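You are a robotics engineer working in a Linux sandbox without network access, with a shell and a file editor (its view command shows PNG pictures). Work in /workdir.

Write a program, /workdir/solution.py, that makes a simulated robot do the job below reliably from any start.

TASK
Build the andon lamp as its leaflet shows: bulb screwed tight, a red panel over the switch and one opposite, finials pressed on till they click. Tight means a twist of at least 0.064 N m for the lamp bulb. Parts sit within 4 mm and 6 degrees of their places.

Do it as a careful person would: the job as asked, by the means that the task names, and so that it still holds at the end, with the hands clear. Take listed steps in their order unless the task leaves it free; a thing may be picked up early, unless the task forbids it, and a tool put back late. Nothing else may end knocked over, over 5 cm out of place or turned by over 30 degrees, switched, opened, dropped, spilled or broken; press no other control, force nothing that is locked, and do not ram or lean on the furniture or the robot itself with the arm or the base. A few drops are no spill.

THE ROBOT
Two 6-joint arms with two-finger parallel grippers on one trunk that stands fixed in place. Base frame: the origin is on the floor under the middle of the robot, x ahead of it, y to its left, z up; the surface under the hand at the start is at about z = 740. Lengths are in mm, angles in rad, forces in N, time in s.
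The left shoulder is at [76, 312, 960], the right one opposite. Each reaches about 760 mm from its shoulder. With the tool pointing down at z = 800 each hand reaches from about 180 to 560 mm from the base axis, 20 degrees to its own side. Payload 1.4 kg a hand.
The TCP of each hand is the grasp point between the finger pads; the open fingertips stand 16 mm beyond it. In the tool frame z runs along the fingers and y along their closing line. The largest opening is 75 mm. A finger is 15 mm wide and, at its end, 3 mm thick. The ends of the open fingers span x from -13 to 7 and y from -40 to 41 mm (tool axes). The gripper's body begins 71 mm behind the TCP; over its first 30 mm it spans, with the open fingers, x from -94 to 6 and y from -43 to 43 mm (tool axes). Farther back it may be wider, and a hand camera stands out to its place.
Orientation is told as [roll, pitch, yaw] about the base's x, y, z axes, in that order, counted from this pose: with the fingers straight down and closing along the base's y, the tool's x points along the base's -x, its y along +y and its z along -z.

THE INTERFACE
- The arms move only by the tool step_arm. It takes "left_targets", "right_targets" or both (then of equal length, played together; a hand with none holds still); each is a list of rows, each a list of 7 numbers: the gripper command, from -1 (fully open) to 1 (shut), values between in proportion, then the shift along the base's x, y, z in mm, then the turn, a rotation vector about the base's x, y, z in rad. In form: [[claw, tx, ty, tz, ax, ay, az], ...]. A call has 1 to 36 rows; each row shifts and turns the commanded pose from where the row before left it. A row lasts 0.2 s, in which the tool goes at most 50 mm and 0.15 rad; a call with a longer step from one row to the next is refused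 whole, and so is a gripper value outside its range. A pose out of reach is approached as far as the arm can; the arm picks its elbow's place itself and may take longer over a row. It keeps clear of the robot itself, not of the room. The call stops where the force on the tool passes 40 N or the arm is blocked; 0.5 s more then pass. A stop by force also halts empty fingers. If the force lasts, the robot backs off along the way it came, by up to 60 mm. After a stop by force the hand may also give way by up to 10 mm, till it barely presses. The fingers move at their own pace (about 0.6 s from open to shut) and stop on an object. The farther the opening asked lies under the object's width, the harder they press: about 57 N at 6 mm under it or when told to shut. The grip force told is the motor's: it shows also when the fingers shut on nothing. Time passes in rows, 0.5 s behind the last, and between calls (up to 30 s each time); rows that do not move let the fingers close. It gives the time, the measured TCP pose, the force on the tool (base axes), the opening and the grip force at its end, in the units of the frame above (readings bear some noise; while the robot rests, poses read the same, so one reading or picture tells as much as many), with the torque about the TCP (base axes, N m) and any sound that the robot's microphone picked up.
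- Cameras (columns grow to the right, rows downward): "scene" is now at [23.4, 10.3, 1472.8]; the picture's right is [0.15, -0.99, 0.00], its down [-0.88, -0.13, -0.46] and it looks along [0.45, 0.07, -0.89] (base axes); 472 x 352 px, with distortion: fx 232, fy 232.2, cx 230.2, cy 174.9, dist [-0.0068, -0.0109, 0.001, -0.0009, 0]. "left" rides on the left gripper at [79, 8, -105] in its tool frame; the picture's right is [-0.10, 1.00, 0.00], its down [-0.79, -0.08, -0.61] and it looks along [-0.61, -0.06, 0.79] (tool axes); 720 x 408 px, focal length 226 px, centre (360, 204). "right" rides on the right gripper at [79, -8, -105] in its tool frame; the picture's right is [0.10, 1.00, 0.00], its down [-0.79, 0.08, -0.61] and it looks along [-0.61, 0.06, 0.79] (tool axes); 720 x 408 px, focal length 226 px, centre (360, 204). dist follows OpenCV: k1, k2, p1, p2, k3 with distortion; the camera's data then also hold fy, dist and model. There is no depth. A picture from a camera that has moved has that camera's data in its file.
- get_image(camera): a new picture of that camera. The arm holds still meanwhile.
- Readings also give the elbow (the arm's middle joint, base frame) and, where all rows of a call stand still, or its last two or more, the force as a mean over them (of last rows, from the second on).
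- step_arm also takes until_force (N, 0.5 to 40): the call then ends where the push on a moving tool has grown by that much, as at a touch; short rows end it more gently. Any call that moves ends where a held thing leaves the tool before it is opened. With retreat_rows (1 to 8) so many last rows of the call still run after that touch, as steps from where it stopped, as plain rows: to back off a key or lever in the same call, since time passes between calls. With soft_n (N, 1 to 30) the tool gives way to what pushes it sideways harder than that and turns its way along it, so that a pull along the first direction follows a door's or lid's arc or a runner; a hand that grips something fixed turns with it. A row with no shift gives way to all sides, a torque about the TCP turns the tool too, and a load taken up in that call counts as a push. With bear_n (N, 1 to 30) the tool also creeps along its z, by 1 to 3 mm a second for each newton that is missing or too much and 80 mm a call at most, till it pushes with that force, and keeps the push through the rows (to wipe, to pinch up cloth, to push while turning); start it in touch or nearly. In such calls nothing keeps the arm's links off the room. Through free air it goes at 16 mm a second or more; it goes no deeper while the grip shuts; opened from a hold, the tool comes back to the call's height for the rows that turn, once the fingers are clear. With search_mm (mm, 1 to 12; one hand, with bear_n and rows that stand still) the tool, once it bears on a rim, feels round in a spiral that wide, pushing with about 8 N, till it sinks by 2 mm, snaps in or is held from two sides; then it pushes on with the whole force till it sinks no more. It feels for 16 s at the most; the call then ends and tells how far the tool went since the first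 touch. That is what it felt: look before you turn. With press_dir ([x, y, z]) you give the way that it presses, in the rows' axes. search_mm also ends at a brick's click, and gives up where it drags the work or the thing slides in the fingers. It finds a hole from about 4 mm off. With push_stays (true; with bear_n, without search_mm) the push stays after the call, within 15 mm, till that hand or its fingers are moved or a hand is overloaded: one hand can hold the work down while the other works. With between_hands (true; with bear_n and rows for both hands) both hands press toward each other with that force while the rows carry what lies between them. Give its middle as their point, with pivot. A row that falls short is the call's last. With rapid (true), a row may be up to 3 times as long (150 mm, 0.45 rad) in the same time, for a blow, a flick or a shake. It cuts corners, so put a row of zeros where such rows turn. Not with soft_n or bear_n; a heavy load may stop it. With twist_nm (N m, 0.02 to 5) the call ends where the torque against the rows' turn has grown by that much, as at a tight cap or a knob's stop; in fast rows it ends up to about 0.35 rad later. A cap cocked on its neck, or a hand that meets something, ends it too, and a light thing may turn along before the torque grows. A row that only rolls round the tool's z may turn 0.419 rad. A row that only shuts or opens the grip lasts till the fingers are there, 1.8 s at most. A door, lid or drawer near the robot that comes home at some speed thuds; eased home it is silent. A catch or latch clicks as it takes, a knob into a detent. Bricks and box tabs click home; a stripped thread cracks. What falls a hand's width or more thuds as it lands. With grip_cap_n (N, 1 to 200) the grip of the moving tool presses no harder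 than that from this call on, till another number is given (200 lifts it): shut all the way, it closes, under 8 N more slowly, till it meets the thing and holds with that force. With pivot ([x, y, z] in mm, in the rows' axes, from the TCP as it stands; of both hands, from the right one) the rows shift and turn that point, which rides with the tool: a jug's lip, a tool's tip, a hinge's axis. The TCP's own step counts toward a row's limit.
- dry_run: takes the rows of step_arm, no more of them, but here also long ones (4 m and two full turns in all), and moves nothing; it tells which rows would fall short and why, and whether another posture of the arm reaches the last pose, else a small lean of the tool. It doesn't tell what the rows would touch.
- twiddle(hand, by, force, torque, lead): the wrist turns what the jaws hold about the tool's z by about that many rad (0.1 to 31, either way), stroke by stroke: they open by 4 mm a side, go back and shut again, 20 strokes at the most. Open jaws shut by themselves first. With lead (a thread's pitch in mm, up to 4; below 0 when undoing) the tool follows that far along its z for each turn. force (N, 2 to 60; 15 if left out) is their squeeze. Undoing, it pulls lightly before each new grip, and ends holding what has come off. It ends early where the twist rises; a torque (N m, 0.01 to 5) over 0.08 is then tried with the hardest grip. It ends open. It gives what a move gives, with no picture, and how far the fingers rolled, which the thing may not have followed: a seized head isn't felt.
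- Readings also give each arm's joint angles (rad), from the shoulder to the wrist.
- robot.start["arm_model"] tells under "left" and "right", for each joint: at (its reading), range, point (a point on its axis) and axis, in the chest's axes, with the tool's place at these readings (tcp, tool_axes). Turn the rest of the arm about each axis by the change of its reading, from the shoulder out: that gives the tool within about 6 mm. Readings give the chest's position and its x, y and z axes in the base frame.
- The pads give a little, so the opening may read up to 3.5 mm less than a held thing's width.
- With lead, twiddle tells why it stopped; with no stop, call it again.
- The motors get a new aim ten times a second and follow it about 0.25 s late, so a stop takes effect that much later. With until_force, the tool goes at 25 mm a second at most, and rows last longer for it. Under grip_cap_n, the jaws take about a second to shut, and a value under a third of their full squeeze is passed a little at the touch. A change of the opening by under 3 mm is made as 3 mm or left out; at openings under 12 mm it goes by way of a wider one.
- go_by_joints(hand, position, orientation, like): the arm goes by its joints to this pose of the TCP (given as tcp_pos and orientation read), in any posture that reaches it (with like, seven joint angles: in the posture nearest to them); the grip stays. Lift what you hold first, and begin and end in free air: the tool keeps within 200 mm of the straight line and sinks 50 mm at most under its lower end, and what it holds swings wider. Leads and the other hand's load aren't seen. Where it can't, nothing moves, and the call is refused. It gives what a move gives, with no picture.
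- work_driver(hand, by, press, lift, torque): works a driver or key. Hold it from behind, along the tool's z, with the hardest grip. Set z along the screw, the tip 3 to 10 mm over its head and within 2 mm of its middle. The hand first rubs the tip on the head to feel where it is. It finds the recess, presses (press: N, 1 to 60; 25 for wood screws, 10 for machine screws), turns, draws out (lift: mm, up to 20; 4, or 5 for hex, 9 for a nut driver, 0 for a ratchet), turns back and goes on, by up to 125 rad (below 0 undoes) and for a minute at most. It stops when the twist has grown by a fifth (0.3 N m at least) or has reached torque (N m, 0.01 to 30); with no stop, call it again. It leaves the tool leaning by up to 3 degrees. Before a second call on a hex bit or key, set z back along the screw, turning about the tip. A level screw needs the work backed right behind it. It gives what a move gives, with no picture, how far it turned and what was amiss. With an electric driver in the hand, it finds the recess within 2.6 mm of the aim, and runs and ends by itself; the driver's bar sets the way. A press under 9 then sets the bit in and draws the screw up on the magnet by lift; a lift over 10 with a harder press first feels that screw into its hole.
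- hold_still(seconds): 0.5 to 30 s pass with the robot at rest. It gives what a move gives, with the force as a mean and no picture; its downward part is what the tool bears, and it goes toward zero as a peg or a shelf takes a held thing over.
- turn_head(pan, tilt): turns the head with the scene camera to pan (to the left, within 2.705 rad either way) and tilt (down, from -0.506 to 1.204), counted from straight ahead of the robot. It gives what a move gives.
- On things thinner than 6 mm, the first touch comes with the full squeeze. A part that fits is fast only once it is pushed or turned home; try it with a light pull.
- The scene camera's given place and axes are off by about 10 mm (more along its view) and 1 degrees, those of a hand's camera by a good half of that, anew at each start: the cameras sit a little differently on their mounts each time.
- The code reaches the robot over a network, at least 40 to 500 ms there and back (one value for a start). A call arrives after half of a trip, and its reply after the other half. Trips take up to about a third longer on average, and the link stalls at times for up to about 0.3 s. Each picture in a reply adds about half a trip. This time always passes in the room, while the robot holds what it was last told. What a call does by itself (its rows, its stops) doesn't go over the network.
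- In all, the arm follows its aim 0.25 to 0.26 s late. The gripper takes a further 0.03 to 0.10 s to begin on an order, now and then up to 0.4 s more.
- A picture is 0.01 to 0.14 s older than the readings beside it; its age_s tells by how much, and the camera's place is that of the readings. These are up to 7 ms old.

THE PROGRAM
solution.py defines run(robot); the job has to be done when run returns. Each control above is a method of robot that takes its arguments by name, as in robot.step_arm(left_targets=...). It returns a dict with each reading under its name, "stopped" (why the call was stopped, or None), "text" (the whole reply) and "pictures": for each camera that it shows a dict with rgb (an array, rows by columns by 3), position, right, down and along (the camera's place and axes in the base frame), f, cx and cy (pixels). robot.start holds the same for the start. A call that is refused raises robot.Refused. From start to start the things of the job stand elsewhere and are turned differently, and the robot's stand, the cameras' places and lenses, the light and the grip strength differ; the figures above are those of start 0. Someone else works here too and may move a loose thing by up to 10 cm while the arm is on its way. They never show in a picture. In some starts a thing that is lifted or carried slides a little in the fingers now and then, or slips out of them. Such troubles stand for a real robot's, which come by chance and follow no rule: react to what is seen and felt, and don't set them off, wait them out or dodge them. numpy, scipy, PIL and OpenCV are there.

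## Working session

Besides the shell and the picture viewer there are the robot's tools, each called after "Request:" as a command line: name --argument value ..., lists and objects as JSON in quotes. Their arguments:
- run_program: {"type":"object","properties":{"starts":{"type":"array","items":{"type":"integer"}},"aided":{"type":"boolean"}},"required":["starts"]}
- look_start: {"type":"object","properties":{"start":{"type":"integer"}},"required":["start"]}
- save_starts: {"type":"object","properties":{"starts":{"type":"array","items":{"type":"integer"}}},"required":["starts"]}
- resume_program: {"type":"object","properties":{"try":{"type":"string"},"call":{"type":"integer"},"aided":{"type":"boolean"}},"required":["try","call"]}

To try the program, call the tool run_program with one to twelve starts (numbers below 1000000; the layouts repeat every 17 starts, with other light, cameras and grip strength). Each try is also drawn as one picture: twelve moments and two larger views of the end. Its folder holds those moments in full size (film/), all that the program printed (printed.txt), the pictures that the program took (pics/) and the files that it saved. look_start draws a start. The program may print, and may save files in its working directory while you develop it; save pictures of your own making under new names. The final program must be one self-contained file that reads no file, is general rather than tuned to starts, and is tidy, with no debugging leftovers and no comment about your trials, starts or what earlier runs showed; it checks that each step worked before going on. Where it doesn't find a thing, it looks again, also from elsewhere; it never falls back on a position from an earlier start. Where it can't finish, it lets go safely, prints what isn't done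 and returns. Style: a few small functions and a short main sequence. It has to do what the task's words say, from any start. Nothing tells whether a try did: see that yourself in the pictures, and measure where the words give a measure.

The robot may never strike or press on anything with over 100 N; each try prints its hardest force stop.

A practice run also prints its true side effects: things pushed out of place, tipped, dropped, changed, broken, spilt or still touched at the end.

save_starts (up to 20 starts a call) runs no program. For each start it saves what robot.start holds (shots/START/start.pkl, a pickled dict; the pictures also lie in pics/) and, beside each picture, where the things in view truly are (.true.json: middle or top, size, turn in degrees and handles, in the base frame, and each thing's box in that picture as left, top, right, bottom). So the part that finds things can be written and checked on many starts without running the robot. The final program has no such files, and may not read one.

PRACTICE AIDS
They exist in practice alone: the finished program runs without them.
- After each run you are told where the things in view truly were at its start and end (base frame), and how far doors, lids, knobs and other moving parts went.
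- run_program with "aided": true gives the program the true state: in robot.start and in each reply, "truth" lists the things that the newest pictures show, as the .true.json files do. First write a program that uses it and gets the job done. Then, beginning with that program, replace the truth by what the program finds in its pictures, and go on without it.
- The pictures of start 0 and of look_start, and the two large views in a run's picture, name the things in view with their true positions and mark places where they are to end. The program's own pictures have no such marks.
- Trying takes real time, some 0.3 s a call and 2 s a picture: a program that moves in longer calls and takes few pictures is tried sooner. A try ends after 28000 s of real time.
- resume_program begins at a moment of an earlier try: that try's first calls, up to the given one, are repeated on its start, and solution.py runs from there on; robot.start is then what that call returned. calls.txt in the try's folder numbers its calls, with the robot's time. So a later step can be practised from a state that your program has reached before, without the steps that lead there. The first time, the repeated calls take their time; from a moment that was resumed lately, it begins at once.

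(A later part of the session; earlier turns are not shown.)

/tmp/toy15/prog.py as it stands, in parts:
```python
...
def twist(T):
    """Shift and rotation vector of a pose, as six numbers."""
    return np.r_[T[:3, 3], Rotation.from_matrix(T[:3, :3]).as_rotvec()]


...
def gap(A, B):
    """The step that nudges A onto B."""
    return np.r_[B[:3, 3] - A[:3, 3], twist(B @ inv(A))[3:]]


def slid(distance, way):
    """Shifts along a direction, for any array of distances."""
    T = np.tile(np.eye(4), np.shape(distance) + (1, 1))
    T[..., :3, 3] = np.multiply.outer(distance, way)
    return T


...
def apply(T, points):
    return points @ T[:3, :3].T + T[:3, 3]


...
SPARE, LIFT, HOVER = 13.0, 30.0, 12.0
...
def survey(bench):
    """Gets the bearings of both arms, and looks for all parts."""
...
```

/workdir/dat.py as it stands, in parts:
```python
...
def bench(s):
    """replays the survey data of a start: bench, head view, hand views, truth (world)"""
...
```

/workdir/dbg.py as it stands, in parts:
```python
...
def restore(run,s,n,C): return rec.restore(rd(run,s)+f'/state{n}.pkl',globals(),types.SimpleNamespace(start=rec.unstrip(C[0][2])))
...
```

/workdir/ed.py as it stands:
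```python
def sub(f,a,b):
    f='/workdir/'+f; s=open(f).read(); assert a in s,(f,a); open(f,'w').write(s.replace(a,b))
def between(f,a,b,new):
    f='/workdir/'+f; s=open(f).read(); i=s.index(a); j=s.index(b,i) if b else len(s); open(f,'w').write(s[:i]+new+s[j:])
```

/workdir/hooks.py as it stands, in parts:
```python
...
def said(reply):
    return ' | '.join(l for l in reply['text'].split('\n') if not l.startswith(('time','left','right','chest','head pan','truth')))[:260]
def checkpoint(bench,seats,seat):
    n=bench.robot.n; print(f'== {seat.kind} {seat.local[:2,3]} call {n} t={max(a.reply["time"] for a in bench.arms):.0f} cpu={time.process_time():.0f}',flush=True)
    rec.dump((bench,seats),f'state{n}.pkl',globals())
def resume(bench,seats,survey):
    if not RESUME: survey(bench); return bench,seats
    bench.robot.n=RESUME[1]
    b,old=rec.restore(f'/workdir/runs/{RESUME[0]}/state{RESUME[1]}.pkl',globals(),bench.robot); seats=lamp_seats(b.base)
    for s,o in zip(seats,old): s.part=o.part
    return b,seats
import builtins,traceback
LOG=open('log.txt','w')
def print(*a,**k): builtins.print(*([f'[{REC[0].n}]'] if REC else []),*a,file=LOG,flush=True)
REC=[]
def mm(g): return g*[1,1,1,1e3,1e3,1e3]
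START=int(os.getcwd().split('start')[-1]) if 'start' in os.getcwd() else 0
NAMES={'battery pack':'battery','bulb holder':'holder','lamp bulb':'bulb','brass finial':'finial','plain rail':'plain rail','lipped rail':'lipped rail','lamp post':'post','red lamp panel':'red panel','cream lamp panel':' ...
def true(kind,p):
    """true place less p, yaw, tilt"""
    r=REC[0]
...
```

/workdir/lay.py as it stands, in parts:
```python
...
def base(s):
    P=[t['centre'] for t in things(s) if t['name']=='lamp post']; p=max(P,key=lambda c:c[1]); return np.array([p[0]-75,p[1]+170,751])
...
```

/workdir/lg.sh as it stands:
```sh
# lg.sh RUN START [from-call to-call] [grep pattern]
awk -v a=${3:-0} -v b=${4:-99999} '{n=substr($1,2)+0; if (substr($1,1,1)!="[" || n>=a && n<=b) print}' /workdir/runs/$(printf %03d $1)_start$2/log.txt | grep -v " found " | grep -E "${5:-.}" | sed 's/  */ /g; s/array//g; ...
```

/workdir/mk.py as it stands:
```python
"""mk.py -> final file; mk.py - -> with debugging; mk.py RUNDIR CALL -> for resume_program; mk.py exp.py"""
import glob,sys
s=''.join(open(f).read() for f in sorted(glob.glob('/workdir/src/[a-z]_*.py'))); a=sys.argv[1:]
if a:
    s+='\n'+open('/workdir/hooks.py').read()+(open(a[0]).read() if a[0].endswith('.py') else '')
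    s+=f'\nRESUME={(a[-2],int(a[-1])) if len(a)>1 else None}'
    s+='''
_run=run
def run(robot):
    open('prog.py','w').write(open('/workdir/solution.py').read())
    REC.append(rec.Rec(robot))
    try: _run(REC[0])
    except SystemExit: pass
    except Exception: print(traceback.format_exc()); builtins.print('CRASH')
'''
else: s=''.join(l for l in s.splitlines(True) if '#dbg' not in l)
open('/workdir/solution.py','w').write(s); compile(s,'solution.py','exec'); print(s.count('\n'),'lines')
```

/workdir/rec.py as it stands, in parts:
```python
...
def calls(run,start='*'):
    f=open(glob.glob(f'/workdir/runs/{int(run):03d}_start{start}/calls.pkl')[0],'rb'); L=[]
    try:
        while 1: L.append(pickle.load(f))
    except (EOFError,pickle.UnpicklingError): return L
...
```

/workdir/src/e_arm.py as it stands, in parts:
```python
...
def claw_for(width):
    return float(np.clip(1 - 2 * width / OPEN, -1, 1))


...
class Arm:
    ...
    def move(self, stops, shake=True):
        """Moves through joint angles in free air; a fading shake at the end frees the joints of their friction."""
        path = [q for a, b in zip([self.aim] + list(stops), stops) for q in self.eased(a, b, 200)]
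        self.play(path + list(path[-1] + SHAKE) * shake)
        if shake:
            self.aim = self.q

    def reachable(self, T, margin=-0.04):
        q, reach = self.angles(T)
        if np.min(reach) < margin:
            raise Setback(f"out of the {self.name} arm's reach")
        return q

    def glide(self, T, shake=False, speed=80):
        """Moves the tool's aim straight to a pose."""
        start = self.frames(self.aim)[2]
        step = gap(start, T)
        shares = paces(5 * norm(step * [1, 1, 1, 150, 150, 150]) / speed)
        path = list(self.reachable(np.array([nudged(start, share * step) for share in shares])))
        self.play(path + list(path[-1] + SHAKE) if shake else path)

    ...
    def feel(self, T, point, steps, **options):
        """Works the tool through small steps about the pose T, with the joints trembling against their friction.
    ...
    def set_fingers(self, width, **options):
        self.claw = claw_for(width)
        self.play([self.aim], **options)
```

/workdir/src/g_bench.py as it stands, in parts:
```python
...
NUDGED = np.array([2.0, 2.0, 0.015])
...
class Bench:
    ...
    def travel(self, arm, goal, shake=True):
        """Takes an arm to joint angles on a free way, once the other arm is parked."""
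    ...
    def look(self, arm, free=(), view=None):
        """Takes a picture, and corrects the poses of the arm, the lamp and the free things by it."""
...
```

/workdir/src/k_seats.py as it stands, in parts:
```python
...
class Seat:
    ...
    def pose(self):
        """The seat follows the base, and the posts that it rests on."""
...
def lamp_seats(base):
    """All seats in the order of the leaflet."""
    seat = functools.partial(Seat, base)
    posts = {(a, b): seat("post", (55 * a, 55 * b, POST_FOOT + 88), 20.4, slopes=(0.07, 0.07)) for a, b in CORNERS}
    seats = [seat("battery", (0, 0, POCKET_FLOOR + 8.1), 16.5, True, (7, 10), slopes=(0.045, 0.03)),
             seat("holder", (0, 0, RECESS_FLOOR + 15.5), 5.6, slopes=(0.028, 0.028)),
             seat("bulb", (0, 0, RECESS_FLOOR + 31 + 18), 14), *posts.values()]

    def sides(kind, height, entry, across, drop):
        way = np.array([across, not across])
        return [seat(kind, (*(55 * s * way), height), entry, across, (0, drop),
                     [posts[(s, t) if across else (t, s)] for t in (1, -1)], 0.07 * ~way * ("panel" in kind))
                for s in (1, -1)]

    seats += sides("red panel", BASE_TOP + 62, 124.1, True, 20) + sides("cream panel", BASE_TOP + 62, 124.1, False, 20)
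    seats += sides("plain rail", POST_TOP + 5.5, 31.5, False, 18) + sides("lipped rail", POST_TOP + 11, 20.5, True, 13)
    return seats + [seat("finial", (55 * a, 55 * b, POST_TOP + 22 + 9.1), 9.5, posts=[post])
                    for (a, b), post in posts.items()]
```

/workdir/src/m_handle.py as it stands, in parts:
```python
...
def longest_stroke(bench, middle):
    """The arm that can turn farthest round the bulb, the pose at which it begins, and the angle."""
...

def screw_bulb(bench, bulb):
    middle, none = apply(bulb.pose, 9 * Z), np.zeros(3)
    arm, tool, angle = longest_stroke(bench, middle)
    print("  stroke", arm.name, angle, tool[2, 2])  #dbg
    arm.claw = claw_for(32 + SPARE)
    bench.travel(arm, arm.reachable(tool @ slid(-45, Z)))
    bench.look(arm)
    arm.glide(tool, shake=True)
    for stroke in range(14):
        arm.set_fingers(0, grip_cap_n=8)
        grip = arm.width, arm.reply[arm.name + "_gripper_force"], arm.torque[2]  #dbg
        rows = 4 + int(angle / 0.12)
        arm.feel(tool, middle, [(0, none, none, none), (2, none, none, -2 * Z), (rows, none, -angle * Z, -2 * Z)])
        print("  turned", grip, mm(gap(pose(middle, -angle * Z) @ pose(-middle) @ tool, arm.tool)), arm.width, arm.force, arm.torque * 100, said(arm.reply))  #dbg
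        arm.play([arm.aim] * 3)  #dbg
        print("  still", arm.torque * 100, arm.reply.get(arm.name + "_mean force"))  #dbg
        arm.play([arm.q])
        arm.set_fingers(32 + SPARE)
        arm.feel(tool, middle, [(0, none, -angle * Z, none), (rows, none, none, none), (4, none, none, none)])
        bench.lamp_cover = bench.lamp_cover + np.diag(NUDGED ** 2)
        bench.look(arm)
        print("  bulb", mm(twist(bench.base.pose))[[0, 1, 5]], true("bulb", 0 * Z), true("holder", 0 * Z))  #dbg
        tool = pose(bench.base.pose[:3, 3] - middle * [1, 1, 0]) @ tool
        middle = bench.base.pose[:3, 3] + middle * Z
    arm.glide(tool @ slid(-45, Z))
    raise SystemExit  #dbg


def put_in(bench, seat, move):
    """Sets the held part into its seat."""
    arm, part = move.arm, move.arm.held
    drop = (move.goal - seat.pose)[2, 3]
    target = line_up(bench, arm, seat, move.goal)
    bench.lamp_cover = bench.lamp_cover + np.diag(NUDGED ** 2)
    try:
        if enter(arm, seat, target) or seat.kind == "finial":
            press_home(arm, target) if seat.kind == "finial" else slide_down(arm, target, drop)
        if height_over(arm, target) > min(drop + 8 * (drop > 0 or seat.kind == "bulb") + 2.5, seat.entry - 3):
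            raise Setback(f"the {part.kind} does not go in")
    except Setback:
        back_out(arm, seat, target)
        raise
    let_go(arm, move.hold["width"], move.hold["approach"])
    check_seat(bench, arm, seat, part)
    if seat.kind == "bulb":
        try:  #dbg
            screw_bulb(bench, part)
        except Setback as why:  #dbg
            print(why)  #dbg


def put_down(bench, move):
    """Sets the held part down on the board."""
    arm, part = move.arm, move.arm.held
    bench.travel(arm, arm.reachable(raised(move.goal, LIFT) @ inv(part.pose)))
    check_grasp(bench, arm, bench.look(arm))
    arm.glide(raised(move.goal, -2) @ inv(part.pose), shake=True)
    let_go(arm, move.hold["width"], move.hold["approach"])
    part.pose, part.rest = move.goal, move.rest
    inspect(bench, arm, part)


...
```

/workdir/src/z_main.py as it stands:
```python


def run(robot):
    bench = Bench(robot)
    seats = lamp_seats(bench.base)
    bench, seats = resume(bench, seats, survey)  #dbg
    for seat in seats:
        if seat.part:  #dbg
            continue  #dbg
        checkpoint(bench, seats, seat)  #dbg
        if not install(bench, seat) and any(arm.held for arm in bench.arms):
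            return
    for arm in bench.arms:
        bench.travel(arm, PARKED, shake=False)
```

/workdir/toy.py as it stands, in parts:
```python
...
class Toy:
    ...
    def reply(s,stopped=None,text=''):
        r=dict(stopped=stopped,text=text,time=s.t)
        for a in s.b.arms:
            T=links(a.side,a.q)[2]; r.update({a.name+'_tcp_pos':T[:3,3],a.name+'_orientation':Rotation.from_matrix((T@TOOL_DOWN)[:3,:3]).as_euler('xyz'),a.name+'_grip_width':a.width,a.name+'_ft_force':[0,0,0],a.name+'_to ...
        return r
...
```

```bash
cd /workdir && ./lg.sh 15 11 72 110; ./lg.sh 15 15 | grep -A25 "== bulb" | head -50; ./lg.sh 15 32 | grep -A25 "== bulb" | head -40; cat dbg.py rec.py
```

```text
[72] check 0.61 0.61 414 [-0.2 -0.4 -0.2 1.8 -1.9 2.6] 0.82 377 [-1.1 -1.1 1.1 15 -15.3 0.9] (([-1 , 0 , -0.2]), -90.0, 0)
[72] == bulb [0 0] call 72 t=252 cpu=80
[72] right 3.0 [18.6 -388 16.2] to [-0 -0 78.7] [30 60]
[75] seen 0.71 0.64 0.45 0 False [3.3 0.5 -3.2 -228.7 -38.1 -11.9]
[75] setback: the bulb lies otherwise than it seemed
[75] right 2.5 [21.9 -387.4 13] to [-0 -0 78.7] [37 40]
[77] seen 0.76 0.54 0.41 0 True [0.5 -1.4 3.1 228.6 37.7 9.1]
[77] setback: the bulb lies otherwise than it seemed
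[77] right 3.0 [22.4 -388.8 16.1] to [-0 -0 78.7] [30 60]
[79] seen 0.69 0.64 0.43 0 True [-0.5 1 -0 0.1 0 -12.8]
[81] at grasp [1.1 -0.5 1.6 -0.9 -3.9 -1.4] [0.4 -0.5 0.5]
[83] shut 31.0 32.0 14.1 [-1.2 1.3 -1.4 1.6 3.8 -1.7] [2.1 -0.7 0.5]
[87] grasp 0.15 0.23 382 [-0.8 -0.1 -0.3 0.5 -0 -0.7] [-0.1 -0.1 -6 8.1 211.5 -20]
[87] over 0.55 [0.4 2.8 -4.5 7.5 3.4 -8.6] lamp [0.1 -0.1 0.1] seat [0 0] [] (([1.3, -0.1, -1.2]), 170.0, 1)
[89] near [0.1 0.3 -0.6 0.3 2.6 3.5] [0 0 0]
[90] in [-4.2 -0.7 -11.5 -8.1 26.4 9] [1.5 1.6 0.2]
[91] down [-2.5 -0.3 1.8 -6.6 7.6 5.2] 2 [-3.5 -3.3 2.6] 
[95] check 0.63 0.15 254 [0 -0.2 0 0.3 -0 0] 0.15 265 [-2 -2.4 -5.4 69.7 -67.9 5.9] (([1.5, 0 , 0.3]), 170.0, 0)
[103] twiddle [2.1 1.4 -39.1 32.8 -70 3000] 74.9 None fingers rolled: 3.386 | strokes: 5
[104] (([0.7, 0.1, -0.7]), -21.0, 0)
[105] twiddle [5.7 2.1 -39.9 7.5 -46.9 2536.4] 27.7 the arm has no room for the strokes fingers rolled: 0.052 | strokes: 3 | stopped: the arm has no room for the strokes
[106] (([0.7, -1 , -0.7]), -27.0, 1)
[107] twiddle [4.9 1.3 -39.9 -11.8 -56 2530.3] 27.7 the arm has no room for the strokes fingers rolled: 0.052 | strokes: 3 | stopped: the arm has no room for the strokes
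[108] (([1.7, -1 , -0.7]), -29.0, 1)
[110] bulb 0.21950016420757923 [1.6 0.8 74.6] (([-0.6, -1.8, 3.4]), -29.0, 0)
[110] == post [55 55] call 110 t=503 cpu=121
[110] left 3.5 [75 -170 88] to [54.2 55.2 102.9] [53 53]
[55] == bulb [0 0] call 55 t=206 cpu=82
[55] left 3.0 [-184.5 -303.3 16.2] to [-0.8 0.8 78.7] [30 60]
[57] seen 0.69 0.71 0.3 0 True [3.4 0.4 -0 -0.1 0.1 17.6]
[59] at grasp [0.2 0.8 0.7 -0.7 0.4 4.3] [-2.1 4.4 0.4]
[60] shut 31.0 32.0 16.7 [0.2 0.8 0.7 -0.7 0.4 4.3] [-0.4 1.5 0.5]
[63] grasp 0.61 0.73 435 [0.1 0.1 0.2 2.1 0.1 3.5] [0.6 0 0.3 7.7 50 10.5]
[63] over 0.69 [1.8 1.1 1.5 -40.9 18 6.6] lamp [-0.6 0.5 -1.2] seat [0 0] [] (([0.4, -0.4, -1.2]), -139.0, 2)
[64] near [0.1 0.4 0.6 -0.8 -1.4 0.1] [0 0 0]
[65] in [-4 -0.4 -15.7 -9.6 53.7 -10.1] [0.3 -0.3 0.6]
[69] check 0.69 0.03 339 [0 0 0 -0.1 0 -0] 0.49 292 [-9.3 -2.6 -7 158.9 -184.1 -3.9] (([-6.8, -1.2, -17.7]), -139.0, 0)
[77] twiddle [0 1.2 -11.5 35.6 -36.4 2426.6] 0.0 the grip shut on nothing fingers rolled: 3.491 | strokes: 2 | stopped: the grip shut on nothing
[78] (([-2.6, 2.7, -34.7]), 45.0, 78)
[79] twiddle [0.8 0.7 -11.1 31 -37.7 2424.8] 0.0 the jaws are shut, and hold nothing fingers rolled: 0.0 | strokes: 0 | stopped: the jaws are shut, and hold nothing
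[80] (([-2.6, 2.7, -34.7]), 45.0, 78)
[81] twiddle [0.7 0.8 -11.2 31 -37.8 2424.8] 0.0 the jaws are shut, and hold nothing fingers rolled: 0.0 | strokes: 0 | stopped: the jaws are shut, and hold nothing
[82] (([-2.6, 2.7, -34.7]), 45.0, 78)
[84] bulb 0.2052583689671137 [3.2 4.9 70.6] (([-6.2, -1.9, -26.6]), 45.0, 78)
[84] == post [55 55] call 84 t=320 cpu=91
[84] left 3.0 [75 -170 88] to [54.6 55.3 102.9] [38 38]
[86] standing 0.82 [74.9 -170 88 -0 0 0]
[88] at grasp [-0.9 -0.9 -0.2 -2 -2.2 -0.2] [-2.3 2.7 -0.6]
[89] shut 18.2 18.5 60.2 [-0.9 -0.9 -0.2 -2 -2.2 -0.2] [1.4 -1.7 0.7]
[92] grasp 0.72 0.75 536 [0.2 0.2 -0.1 -5.6 3.7 7.5] [0.1 0.2 -0.1 -2 6.5 12.6]
[92] over 0.65 [0.7 -1.6 -0.5 -8.4 -9.5 0.8] lamp [-0.4 0.3 -0.8] seat [0 0] [] (([1.1, 0.1, 0.2]), -90.0, 1)
[93] near [-0.6 -0.9 -0.8 3.3 1.8 -1.6] [1 1 0]
[94] in [-1.4 0.2 -3.6 -4.1 4.2 -2.6] [1.9 0 0.6]
from dat import *
def rd(run,s): return glob.glob(f'/workdir/runs/{int(run):03d}_start{s}')[0]
def states(run,s): return sorted(int(f.split('state')[1][:-4]) for f in glob.glob(rd(run,s)+'/state*.pkl'))
def restore(run,s,n,C): return rec.restore(rd(run,s)+f'/state{n}.pkl',globals(),types.SimpleNamespace(start=rec.unstrip(C[0][2])))
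def view_at(b,C,u):
    for a in b.arms: a.read([c[2] for c in C[:u] if 'left_tcp_pos' in c[2]][-1])
    cam=C[u][1]['camera']; return b.arms[cam=='right'],View(rec.unstrip(C[u][2])['pictures'][cam])
def survey_views(run,s):
    C=rec.calls(run,s); n=states(run,s)[0]; b,_=restore(run,s,n,C); b.found=b.loose(); b.things=[t for t in b.things if t not in b.found]; V=[]
    for u in range(6,n+1):
        if C[u][0]=='get_image' and C[u][1]['camera']!='scene':
            a,v=view_at(b,C,u); b.look(a,view=v); v.n=u
            if v.placed: V.append(study(b,v))
    return b,V
def pics(run,s,ns,cols=2,scale=1,box=None):
    C=rec.calls(run,s); ims=[]
    for n in ns:
        while C[n][0]!='get_image': n+=1
        im=list(rec.unstrip(C[n][2])['pictures'].values())[0]['rgb']; im=np.ascontiguousarray(im[::-1,::-1] if im.shape[1]>700 else im)
        ims.append(zoom(im,box or (0,0,9999,9999),scale,.8))
    sheet(ims,cols,labels=ns)
def crop(v,p,r,s=200):
    c=apply(inv(v.pose),np.array(p,float)); uv=v.project(c); r=r*v.f/max(c[2],1)
    return cv2.warpAffine(v.rgb,np.array([[-2*r/s,0,uv[0]+r],[0,-2*r/s,uv[1]+r]]),(s,s),flags=cv2.INTER_CUBIC|cv2.WARP_INVERSE_MAP) if c[2]>20 and v.holds(uv) else None
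import pickle,glob,copy,time,traceback,numpy as np,cv2
def strip(r):
    r=dict(r)
    if r.get('pictures'): r['pictures']={c:{**p,'rgb':cv2.imencode('.png',p['rgb'],[cv2.IMWRITE_PNG_COMPRESSION,1])[1]} for c,p in r['pictures'].items()}
    return r
def unstrip(r):
    r=dict(r)
    if r.get('pictures'): r['pictures']={c:{**p,'rgb':cv2.imdecode(p['rgb'],1)} for c,p in r['pictures'].items()}
    return r
class Rec:
    def __init__(s,robot):
        s.r=robot; s.start=robot.start; s.Refused=robot.Refused; s.f=open('calls.pkl','wb'); s.n=0; s.put('start',{},robot.start); s.truth=robot.start.get('truth')
    def put(s,name,k,r): pickle.dump((name,k,strip(r)),s.f); s.f.flush()
    def __getattr__(s,name):
        def call(**k):
            r=getattr(s.r,name)(**k); s.n+=1; s.put(name,k,r); s.truth=r.get('truth',s.truth); return r
        return call
def calls(run,start='*'):
    f=open(glob.glob(f'/workdir/runs/{int(run):03d}_start{start}/calls.pkl')[0],'rb'); L=[]
    try:
        while 1: L.append(pickle.load(f))
    except (EOFError,pickle.UnpicklingError): return L
class End(BaseException): pass
class Replay:
    class Refused(Exception): pass
    def __init__(s,run,upto=1e9): s.L=calls(run); s.start=unstrip(s.L[0][2]); s.n=0; s.upto=upto; s.truth=s.start.get('truth')
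    def __getattr__(s,name):
        def call(**k):
            if s.n>=s.upto or s.n+1>=len(s.L): raise End()
            s.n+=1; nm,kk,r=s.L[s.n]; assert nm==name,(s.n,nm,name); s.truth=r.get('truth',s.truth); return unstrip(r)
        return call
def dump(obj,path,G):
    names={id(v):k for k,v in G.items() if isinstance(v,type) and v.__module__==G['Arm'].__module__ or isinstance(v,G['Shape'])}; names.update({id(v):'S:'+k for k,v in G['SHAPES'].items()})
    class P(pickle.Pickler):
        def persistent_id(s,o): return 'ROBOT' if isinstance(o,(Rec,Replay)) else names.get(id(o))
    with open(path,'wb') as f: P(f).dump((obj,G['RANDOM'].bit_generator.state))
def restore(path,G,robot):
    class U(pickle.Unpickler):
        def persistent_load(s,n): return robot if n=='ROBOT' else G['SHAPES'][n[2:]] if n[:2]=='S:' else G[n]
    obj,G['RANDOM'].bit_generator.state=U(open(path,'rb')).load(); return obj
```

```bash
cd /workdir && python -c "
import rec
A=rec.calls(15,11); B=rec.calls(16,11)
print(A[72][0], repr(A[72][2]['text'][:300])); print(repr(B[0][2]['text'][:300])); print([k for k in B[0][2]]); print([k for k in A[72][2]])
"; ls runs/016_start11 | head -20; head -3 runs/016_start11/calls.txt; sed -n 70,76p runs/016_start11/calls.txt | cut -c1-150; du -sh runs; df -h /workdir | tail -1
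```

```text
get_image 'taken'
'taken'
['stopped', 'text', 'time', 'left_tcp_pos', 'left_orientation', 'left_ft_force', 'left_torque', 'left_grip_width', 'left_gripper_force', 'left_joint angles', 'left_elbow', 'right_tcp_pos', 'right_orientation', 'right_ft_force', 'right_torque', 'right_grip_width', 'right_gripper_force', 'right_joint angles', 'right_elbow', 'chest position', 'chest axes', 'head pan, tilt', 'taken', 'truth', 'pictures', 'arm_model']
['stopped', 'text', 'taken', 'truth', 'pictures']
calls.pkl
calls.txt
film
film.png
log.txt
pics
printed.txt
prog.py
solution.py
state72.pkl
1 4.6 s step_arm
2 4.9 s get_image
3 9.6 s step_arm
70 250.2 s step_arm
71 252.2 s step_arm
72 252.5 s get_image
73 271.4 s step_arm
74 272.5 s step_arm
75 272.8 s get_image
76 277.1 s step_arm
825M	runs
/dev/vda        252G  2.3G   79G   3% /
```

```bash
cd /workdir && python - <<'E'
from ed import *
between('hooks.py','def resume(','import builtins','''def resume(bench,seats,survey):
    import glob
    now=bench.robot.start['time']
    if now<1: survey(bench); return bench,seats
    C=[]
    for f in glob.glob(f'/workdir/runs/*_start{START}/state*.pkl'):
        d,n=f[:-4].split('/state')
        if os.path.exists(d+'/calls.txt') and d!=os.getcwd():
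            t=[float(l.split()[1]) for l in open(d+'/calls.txt') if l.split()[0]==n]
            if t: C.append((round(abs(t[0]-now),0),-int(d.split('/')[-1][:3]),f,int(n)))
    _,_,f,n=min(C); bench.robot.n=n; print('resumed',f,min(C)[0])
    b,old=rec.restore(f,globals(),bench.robot); seats=lamp_seats(b.base)
    for s,o in zip(seats,old): s.part=o.part
    return b,seats
''')
sub('mk.py',"    s+=f'\\nRESUME={(a[-2],int(a[-1])) if len(a)>1 else None}'\n","")
sub('src/k_seats.py','RECESS_FLOOR + 31 + 18), 14)','RECESS_FLOOR + 31 + 18), 13.3, slopes=(0.1, 0.1))')
E
python mk.py -
```

```text
1945 lines
```

Request:
resume_program --try "015_start11" --call 72 --aided true

```text
start 11: the program ran to its end; ended at 633 s after 121 calls; force stops 0; side effects: none; picture: runs/017_start11/film.png
truly, at the start (base frame, mm): battery pack middle [271.0, -151.0, 759.0], turned 92.0 degrees; bulb holder middle [405.0, -161.0, 766.0], turned -37.0 degrees; lamp post middle [515.0, -120.0, 839.0], turned -90.0 degrees; red lamp panel middle [283.0, 220.0, 813.0], turned -90.0 degrees; plain rail middle [390.0, 325.0, 756.0], turned 0.0 degrees; lamp post middle [515.0, -180.0, 839.0], turned -90.0 degrees; cream lamp panel middle [353.0, 220.0, 813.0], turned -90.0 degrees; plain rail middle [461.0, 563.0, 745.0], turned -18.0 degrees; lamp post middle [515.0, -240.0, 839.0], turned -90.0 degrees; red lamp panel middle [423.0, 220.0, 813.0], turned -90.0 degrees; lipped rail middle [360.0, 380.0, 762.0], turned 174.0 degrees; lamp post middle [515.0, -300.0, 839.0], turned -90.0 degrees; cream lamp panel middle [493.0, 220.0, 813.0], turned -90.0 degrees; lipped rail middle [390.0, 460.0, 762.0], turned 0.0 degrees; lamp bulb middle [459.0, -338.0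, 767.0], turned 66.0 degrees; brass finial middle [263.0, 38.0, 760.0], turned -116.0 degrees
truly, at the end (base frame, mm): bulb holder middle [444.0, 44.0, 802.0], turned -105.0 degrees; lamp post middle [515.0, -120.0, 839.0], turned -90.0 degrees; red lamp panel middle [283.0, 220.0, 813.0], turned -90.0 degrees; plain rail middle [390.0, 325.0, 756.0], turned 0.0 degrees; lamp post middle [515.0, -180.0, 839.0], turned -90.0 degrees; cream lamp panel middle [353.0, 220.0, 813.0], turned -90.0 degrees; plain rail middle [461.0, 563.0, 745.0], turned -18.0 degrees; lamp post middle [515.0, -240.0, 839.0], turned -90.0 degrees; red lamp panel middle [423.0, 220.0, 813.0], turned -90.0 degrees; lamp post middle [515.0, -300.0, 839.0], turned -90.0 degrees; cream lamp panel middle [493.0, 220.0, 813.0], turned -90.0 degrees; lipped rail middle [390.0, 460.0, 762.0], turned 0.0 degrees; lamp bulb middle [442.0, 46.0, 828.0], turned 155.0 degrees; brass finial middle [263.0, 38.0, 760.0], turned -116.0 degrees; brass finial middle [250.0, 178.0, 760.0], turned 62.0 degrees; brass finial middle [209.0, 49.0, 748.0], turned -33.0 degrees
```

```bash
cd /workdir && ./lg.sh 17 11 | head -120
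```

```text
[72] resumed /workdir/runs/016_start11/state72.pkl 0.0
[72] == bulb [0 0] call 72 t=252 cpu=1
[72] right 3.0 [18.6 -388 16.2] to [-0 -0 78.7] [30 60]
[75] seen 0.78 0.66 0.56 0 True [3.3 0.2 -0.1 -0 -0 -15]
[77] at grasp [0.2 1 -0.6 3.5 1.9 0] [-0.5 0 -0.6]
[78] shut 31.0 32.0 14.5 [0.2 1 -0.6 3.5 1.9 0] [0.9 -0.6 0.4]
[82] grasp 0.2 0.36 385 [-0.4 0.1 -0.4 -0.2 0.7 0.1] [0.4 -0.1 -3.1 -3 325 -5.1]
[82] over 0.61 [0.9 1.8 0.3 3 -4.4 -6.8] lamp [0.1 -0 -0.1] seat [0 0] [] (([1.8, -0.2, -0.7]), 169.0, 1)
[83] near [0.3 -0.4 0.7 -0.1 -4 -3.5] [-1 -1 0]
[84] in [-4.2 -1 -11.4 -8.7 26.5 12.6] [-0.6 -1.5 1.3] [2 -5 -1]
[85] down [-0.6 -0 1.3 -5.6 0.9 5.6] 0.5 [-2 -0.1 1.4] [-6 9 0] 
[86] down [-1.2 -0.1 -0.1 -6.5 -3.3 3] 5.5 [-1.7 -2.2 5.9] [-1 -14 1] 
[90] check 0.66 0.19 288 [-0 -0 -0 -0.2 0 0.2] 0.21 259 [-0.2 -4.2 -5.7 13.1 -66.6 6.5] (([1.8, 1.1, 0.3]), 169.0, 0)
[90] stroke left 2.356194490192345 -1.0
[96] turned (31.0, 7.0, np.float64(0.01)) [1 0.1 -1.4 3.3 21.8 10.6] 31.0 [3.3 -3.1 2.3] [-5 1 4] 
[97] still [-2 -1 1] [2.77, -2.09, 1.61]
[101] bulb [0.4 -0.3 2.8] (([0., 0., 78]), 35.0, 0) (([0., 0., 45]), -90.0, 0)
[103] turned (31.0, 10.3, np.float64(-0.02)) [-0.5 -0.1 -0.3 -1.5 16.7 10.2] 31.0 [2.2 -3 2.1] [-4 -1 7] 
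[104] still [7 3 6] [2.44, -2.68, 1.77]
[108] bulb [0.9 -0.7 1.1] (([0., 0., 77]), -100.0, 0) (([0., 0., 45]), -91.0, 0)
[110] turned (31.0, 12.0, np.float64(0.01)) [-0.9 -0.1 -1.4 1.7 22.2 9.3] 31.0 [2.6 -3.1 2.4] [0 0 6] 
[111] still [5 -4 4] [2.53, -3.03, 1.02]
[115] bulb [0.8 -0.3 0.6] (([0., 0., 76]), 126.0, 0) (([0., 0., 45]), -90.0, 0)
[117] turned (31.3, 8.1, np.float64(0.01)) [-1.5 -0.9 0.2 -1.5 28.7 8.1] 31.0 [3 -2.8 4.2] [-3 1 1] 
[118] still [-1 2 -1] [2.31, -2.69, 2.32]
[122] bulb [0.8 -0.2 0.7] (([0., 0., 75]), -8.0, 0) (([0., 0., 45]), -90.0, 0)
[124] turned (31.0, 10.9, np.float64(-0.02)) [-0.2 -0.4 -2.2 3.9 24.1 3.1] 31.0 [4.1 -3.4 2.2] [-5 2 8] 
[125] still [-1 -2 2] [2.83, -3.16, 1.08]
[129] bulb [0.9 -0 1.5] (([0., 0., 74]), -143.0, 0) (([0., 0., 45]), -90.0, 0)
[131] turned (31.0, 12.0, np.float64(-0.01)) [0.4 -0.5 -3.2 6.8 26.9 6.5] 31.0 [3.6 -2.8 0] [-8 0 4] 
[132] still [-1 3 3] [2.83, -2.73, 0.62]
[136] bulb [1.1 -0.5 1.5] (([0., 0., 76]), 83.0, 7) (([4., 0., 49]), -90.0, 7)
[138] turned (31.0, 12.1, np.float64(0.0)) [2.6 -2.8 3.7 0.6 8.9 1.5] 31.0 [3.1 -4 3.3] [11 6 5] 
[139] still [9 -2 7] [1.54, -1.88, 2.45]
[143] bulb [0.3 -0.3 1.2] (([7., -5., 78]), -53.0, 0) (([7., -5., 51]), -109.0, 0)
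[145] turned (31.0, 12.4, np.float64(0.0)) [6.1 -0.4 0.7 2.2 3.5 10.8] 31.0 [5.3 -3.2 2.9] [3 -1 9] 
[146] still [-2 1 5] [2.43, -1.65, 1.5]
[150] bulb [0.9 -0.2 1.3] (([8., -6., 78]), 172.0, 0) (([8., -6., 51]), -172.0, 0)
[152] turned (31.3, 6.8, np.float64(-0.04)) [4.7 0.4 -0.4 11.8 9.8 12.3] 31.3 [-0.7 1.1 1.7] [-9 -6 4] 
[153] still [1 -6 6] [1.96, -1.3, 1.03]
[157] bulb [0.1 -0.2 0.6] (([2., -4., 77]), 37.0, 7) (([4., -6., 51]), 102.0, 7)
[159] turned (32.0, 7.6, np.float64(-0.01)) [-1.4 -1.2 -1 6 28.8 10.6] 31.3 [-1.7 -0.1 1.1] [8 -2 7] 
[160] still [1 6 2] [0.89, -1.17, 0.93]
[164] bulb [1 -0.3 0.8] (([0., -9., 77]), -30.0, 0) (([0., -9., 51]), 71.0, 0)
[166] turned (31.0, 11.4, np.float64(-0.01)) [3.5 1.7 -0.5 18.9 13.6 14.1] 31.0 [4 -3 1.2] [2 -4 3] 
[167] still [5 -2 4] [2.73, -2.46, 1.45]
[171] bulb [0.7 0 0] (([3., 0., 77]), -161.0, 0) (([3., 0., 51]), -61.0, 0)
[173] turned (31.3, 7.0, np.float64(-0.03)) [3 1.4 -2.1 26.6 15.2 15.3] 31.3 [3.1 -2.2 1.7] [-1 -10 8] 
[174] still [1 -6 5] [2.32, -1.08, 0.7]
[178] bulb [0.1 0.4 1.4] (([7., 0., 77]), 66.0, 0) (([7., 0., 51]), 166.0, 0)
[180] turned (31.3, 10.9, np.float64(0.02)) [4.6 -1.2 0.3 12.5 6.7 13.8] 31.3 [3.3 -2.4 2] [-8 -4 5] 
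[181] still [-2 -5 6] [2.87, -1.97, 1.86]
[185] bulb [0.8 0 0.1] (([6., -5., 77]), -68.0, 0) (([6., -5., 51]), 33.0, 0)
[187] turned (31.3, 12.8, np.float64(0.01)) [3.3 0.2 -0.9 18.1 19.6 17] 31.3 [-0.6 2.1 1.5] [-1 -10 6] 
[188] still [0 -5 6] [1.34, -0.66, 0.67]
[192] bulb [0.2 -0.3 0.8] (([2., -4., 77]), 155.0, 6) (([4., -6., 51]), -105.0, 6)
```

```bash
cd /workdir && python - <<'E'
from ed import *
between('src/m_handle.py','def screw_bulb(','def put_in','''def turn_stroke(arm, tool, middle, angle, grip=8, **options):
    """Turns the bulb by one stroke, pressing it down meanwhile; tells by how much it came to a stop, if it did."""
    rows, none, push = 4 + int(angle / 0.1), np.zeros(3), -6 * Z
    arm.set_fingers(0, grip_cap_n=grip)
    arm.feel(tool, middle, [(0, none, none, none), (4, none, none, push)])
    before = arm.torque[2]  #dbg
    try:
        arm.feel(tool, middle, [(0, none, none, push), (rows, none, -angle * Z, push)], **options)
        print("  turned", arm.reply[arm.name + "_gripper_force"], before, mm(gap(pose(middle, -angle * Z) @ pose(-middle) @ tool, arm.tool)), arm.width, arm.force, arm.torque * 100, said(arm.reply))  #dbg
        arm.feel(tool, middle, [(0, none, -angle * Z, push), (4, none, -angle * Z, -Z)])
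    except Setback as why:
        print("  stop", why, before, mm(gap(tool, arm.tool)), arm.force, arm.torque * 100, said(arm.reply))  #dbg
    arm.set_fingers(32 + SPARE + 6)
    arm.move([arm.aim])
    turned = -gap(tool, arm.tool)[5]
    print("  open", mm(gap(tool, arm.tool)))  #dbg
    arm.feel(tool, middle, [(0, none, -turned * Z, none), (4 + int(turned / 0.13), none, none, none), (5, none, none, none)])


def screw_bulb(bench, bulb):
    middle = apply(bulb.pose, 7 * Z)
    arm, tool, angle = longest_stroke(bench, middle)
    print("  stroke", arm.name, angle, tool[2, 2])  #dbg
    arm.claw = claw_for(32 + SPARE)
    bench.travel(arm, arm.reachable(tool @ slid(-45, Z)))
    bench.look(arm)
    arm.glide(tool, shake=True)
    for stroke in range(14):
        turn_stroke(arm, tool, middle, *((angle, 8) if stroke < 11 else (0.8, (8, 15, 25)[stroke - 11])), **dict(twist_nm=0.1) if stroke < 11 else {})
        bench.lamp_cover = bench.lamp_cover + np.diag(NUDGED ** 2)
        bench.look(arm)
        print("  bulb", mm(twist(bench.base.pose))[[0, 1, 5]], true("bulb", 0 * Z), true("holder", 0 * Z))  #dbg
        step = (bench.base.pose[:3, 3] - middle) * [1, 1, 0] - 0.4 * angle * Z * (stroke < 8)
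        tool, middle = pose(step) @ tool, middle + step
    arm.glide(tool @ slid(-45, Z))
    raise SystemExit  #dbg


''')
between('src/m_handle.py','    if seat.kind == "bulb":\n        try','def put_down','\n\n')
sub('src/z_main.py','''        checkpoint(bench, seats, seat)  #dbg
''','''        checkpoint(bench, seats, seat)  #dbg
        if seat is seats[3] and seats[2].part:
            screw_bulb(bench, seats[2].part)
''')
E
python mk.py -
```

```text
1952 lines
```

Request:
resume_program --try "015_start11" --call 72 --aided true

```text
start 11: the program ran to its end; ended at 682 s after 133 calls; force stops 0; side effects: none; picture: runs/018_start11/film.png
truly, at the start (base frame, mm): battery pack middle [271.0, -151.0, 759.0], turned 92.0 degrees; bulb holder middle [405.0, -161.0, 766.0], turned -37.0 degrees; lamp post middle [515.0, -120.0, 839.0], turned -90.0 degrees; red lamp panel middle [283.0, 220.0, 813.0], turned -90.0 degrees; plain rail middle [390.0, 325.0, 756.0], turned 0.0 degrees; lamp post middle [515.0, -180.0, 839.0], turned -90.0 degrees; cream lamp panel middle [353.0, 220.0, 813.0], turned -90.0 degrees; plain rail middle [461.0, 563.0, 745.0], turned -18.0 degrees; lamp post middle [515.0, -240.0, 839.0], turned -90.0 degrees; red lamp panel middle [423.0, 220.0, 813.0], turned -90.0 degrees; lipped rail middle [360.0, 380.0, 762.0], turned 174.0 degrees; lamp post middle [515.0, -300.0, 839.0], turned -90.0 degrees; cream lamp panel middle [493.0, 220.0, 813.0], turned -90.0 degrees; lipped rail middle [390.0, 460.0, 762.0], turned 0.0 degrees; lamp bulb middle [459.0, -338.0, 767.0], turned 66.0 degrees; brass finial middle [263.0, 38.0, 760.0], turned -116.0 degrees
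truly, at the end (base frame, mm): bulb holder middle [440.0, 50.0, 796.0], turned -91.0 degrees; lamp post middle [515.0, -120.0, 839.0], turned -90.0 degrees; red lamp panel middle [283.0, 220.0, 813.0], turned -90.0 degrees; plain rail middle [390.0, 325.0, 756.0], turned 0.0 degrees; lamp post middle [515.0, -180.0, 839.0], turned -90.0 degrees; cream lamp panel middle [353.0, 220.0, 813.0], turned -90.0 degrees; plain rail middle [461.0, 563.0, 745.0], turned -18.0 degrees; lamp post middle [515.0, -240.0, 839.0], turned -90.0 degrees; red lamp panel middle [423.0, 220.0, 813.0], turned -90.0 degrees; lamp post middle [515.0, -300.0, 839.0], turned -90.0 degrees; cream lamp panel middle [493.0, 220.0, 813.0], turned -90.0 degrees; lipped rail middle [390.0, 460.0, 762.0], turned 0.0 degrees; lamp bulb middle [440.0, 50.0, 822.0], turned 168.0 degrees; brass finial middle [263.0, 38.0, 760.0], turned -116.0 degrees; brass finial middle [250.0, 178.0, 760.0], turned 62.0 degrees; brass finial middle [209.0, 49.0, 748.0], turned -33.0 degrees
```

Request:
resume_program --try "015_start11" --call 195 --aided true

```text
start 11: the program ran to its end; ended at 1564 s after 313 calls; force stops 0; side effects: none; picture: runs/019_start11/film.png
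truly, at the start (base frame, mm): battery pack middle [271.0, -151.0, 759.0], turned 92.0 degrees; bulb holder middle [405.0, -161.0, 766.0], turned -37.0 degrees; lamp post middle [515.0, -120.0, 839.0], turned -90.0 degrees; red lamp panel middle [283.0, 220.0, 813.0], turned -90.0 degrees; plain rail middle [390.0, 325.0, 756.0], turned 0.0 degrees; lamp post middle [515.0, -180.0, 839.0], turned -90.0 degrees; cream lamp panel middle [353.0, 220.0, 813.0], turned -90.0 degrees; plain rail middle [461.0, 563.0, 745.0], turned -18.0 degrees; lamp post middle [515.0, -240.0, 839.0], turned -90.0 degrees; red lamp panel middle [423.0, 220.0, 813.0], turned -90.0 degrees; lipped rail middle [360.0, 380.0, 762.0], turned 174.0 degrees; lamp post middle [515.0, -300.0, 839.0], turned -90.0 degrees; cream lamp panel middle [493.0, 220.0, 813.0], turned -90.0 degrees; lipped rail middle [390.0, 460.0, 762.0], turned 0.0 degrees; lamp bulb middle [459.0, -338.0, 767.0], turned 66.0 degrees; brass finial middle [263.0, 38.0, 760.0], turned -116.0 degrees
truly, at the end (base frame, mm): lamp post middle [493.0, 107.0, 855.0], turned -89.0 degrees; red lamp panel middle [384.0, 50.0, 849.0], turned -89.0 degrees; plain rail middle [438.0, 106.0, 917.0], turned 1.0 degrees; cream lamp panel middle [438.0, 105.0, 849.0], turned 1.0 degrees; plain rail middle [439.0, -4.0, 917.0], turned 1.0 degrees; lamp post middle [383.0, 105.0, 855.0], turned -89.0 degrees; red lamp panel middle [494.0, 52.0, 849.0], turned -89.0 degrees; lipped rail middle [493.0, 52.0, 923.0], turned 91.0 degrees; lamp post middle [385.0, -5.0, 855.0], turned -89.0 degrees; lipped rail middle [384.0, 51.0, 923.0], turned -89.0 degrees; brass finial middle [315.0, -2.0, 760.0], turned -115.0 degrees; brass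 finial middle [250.0, 178.0, 760.0], turned 62.0 degrees; brass finial middle [209.0, 49.0, 748.0], turned -33.0 degrees; brass finial middle [494.0, -3.0, 944.0], turned 140.0 degrees
```

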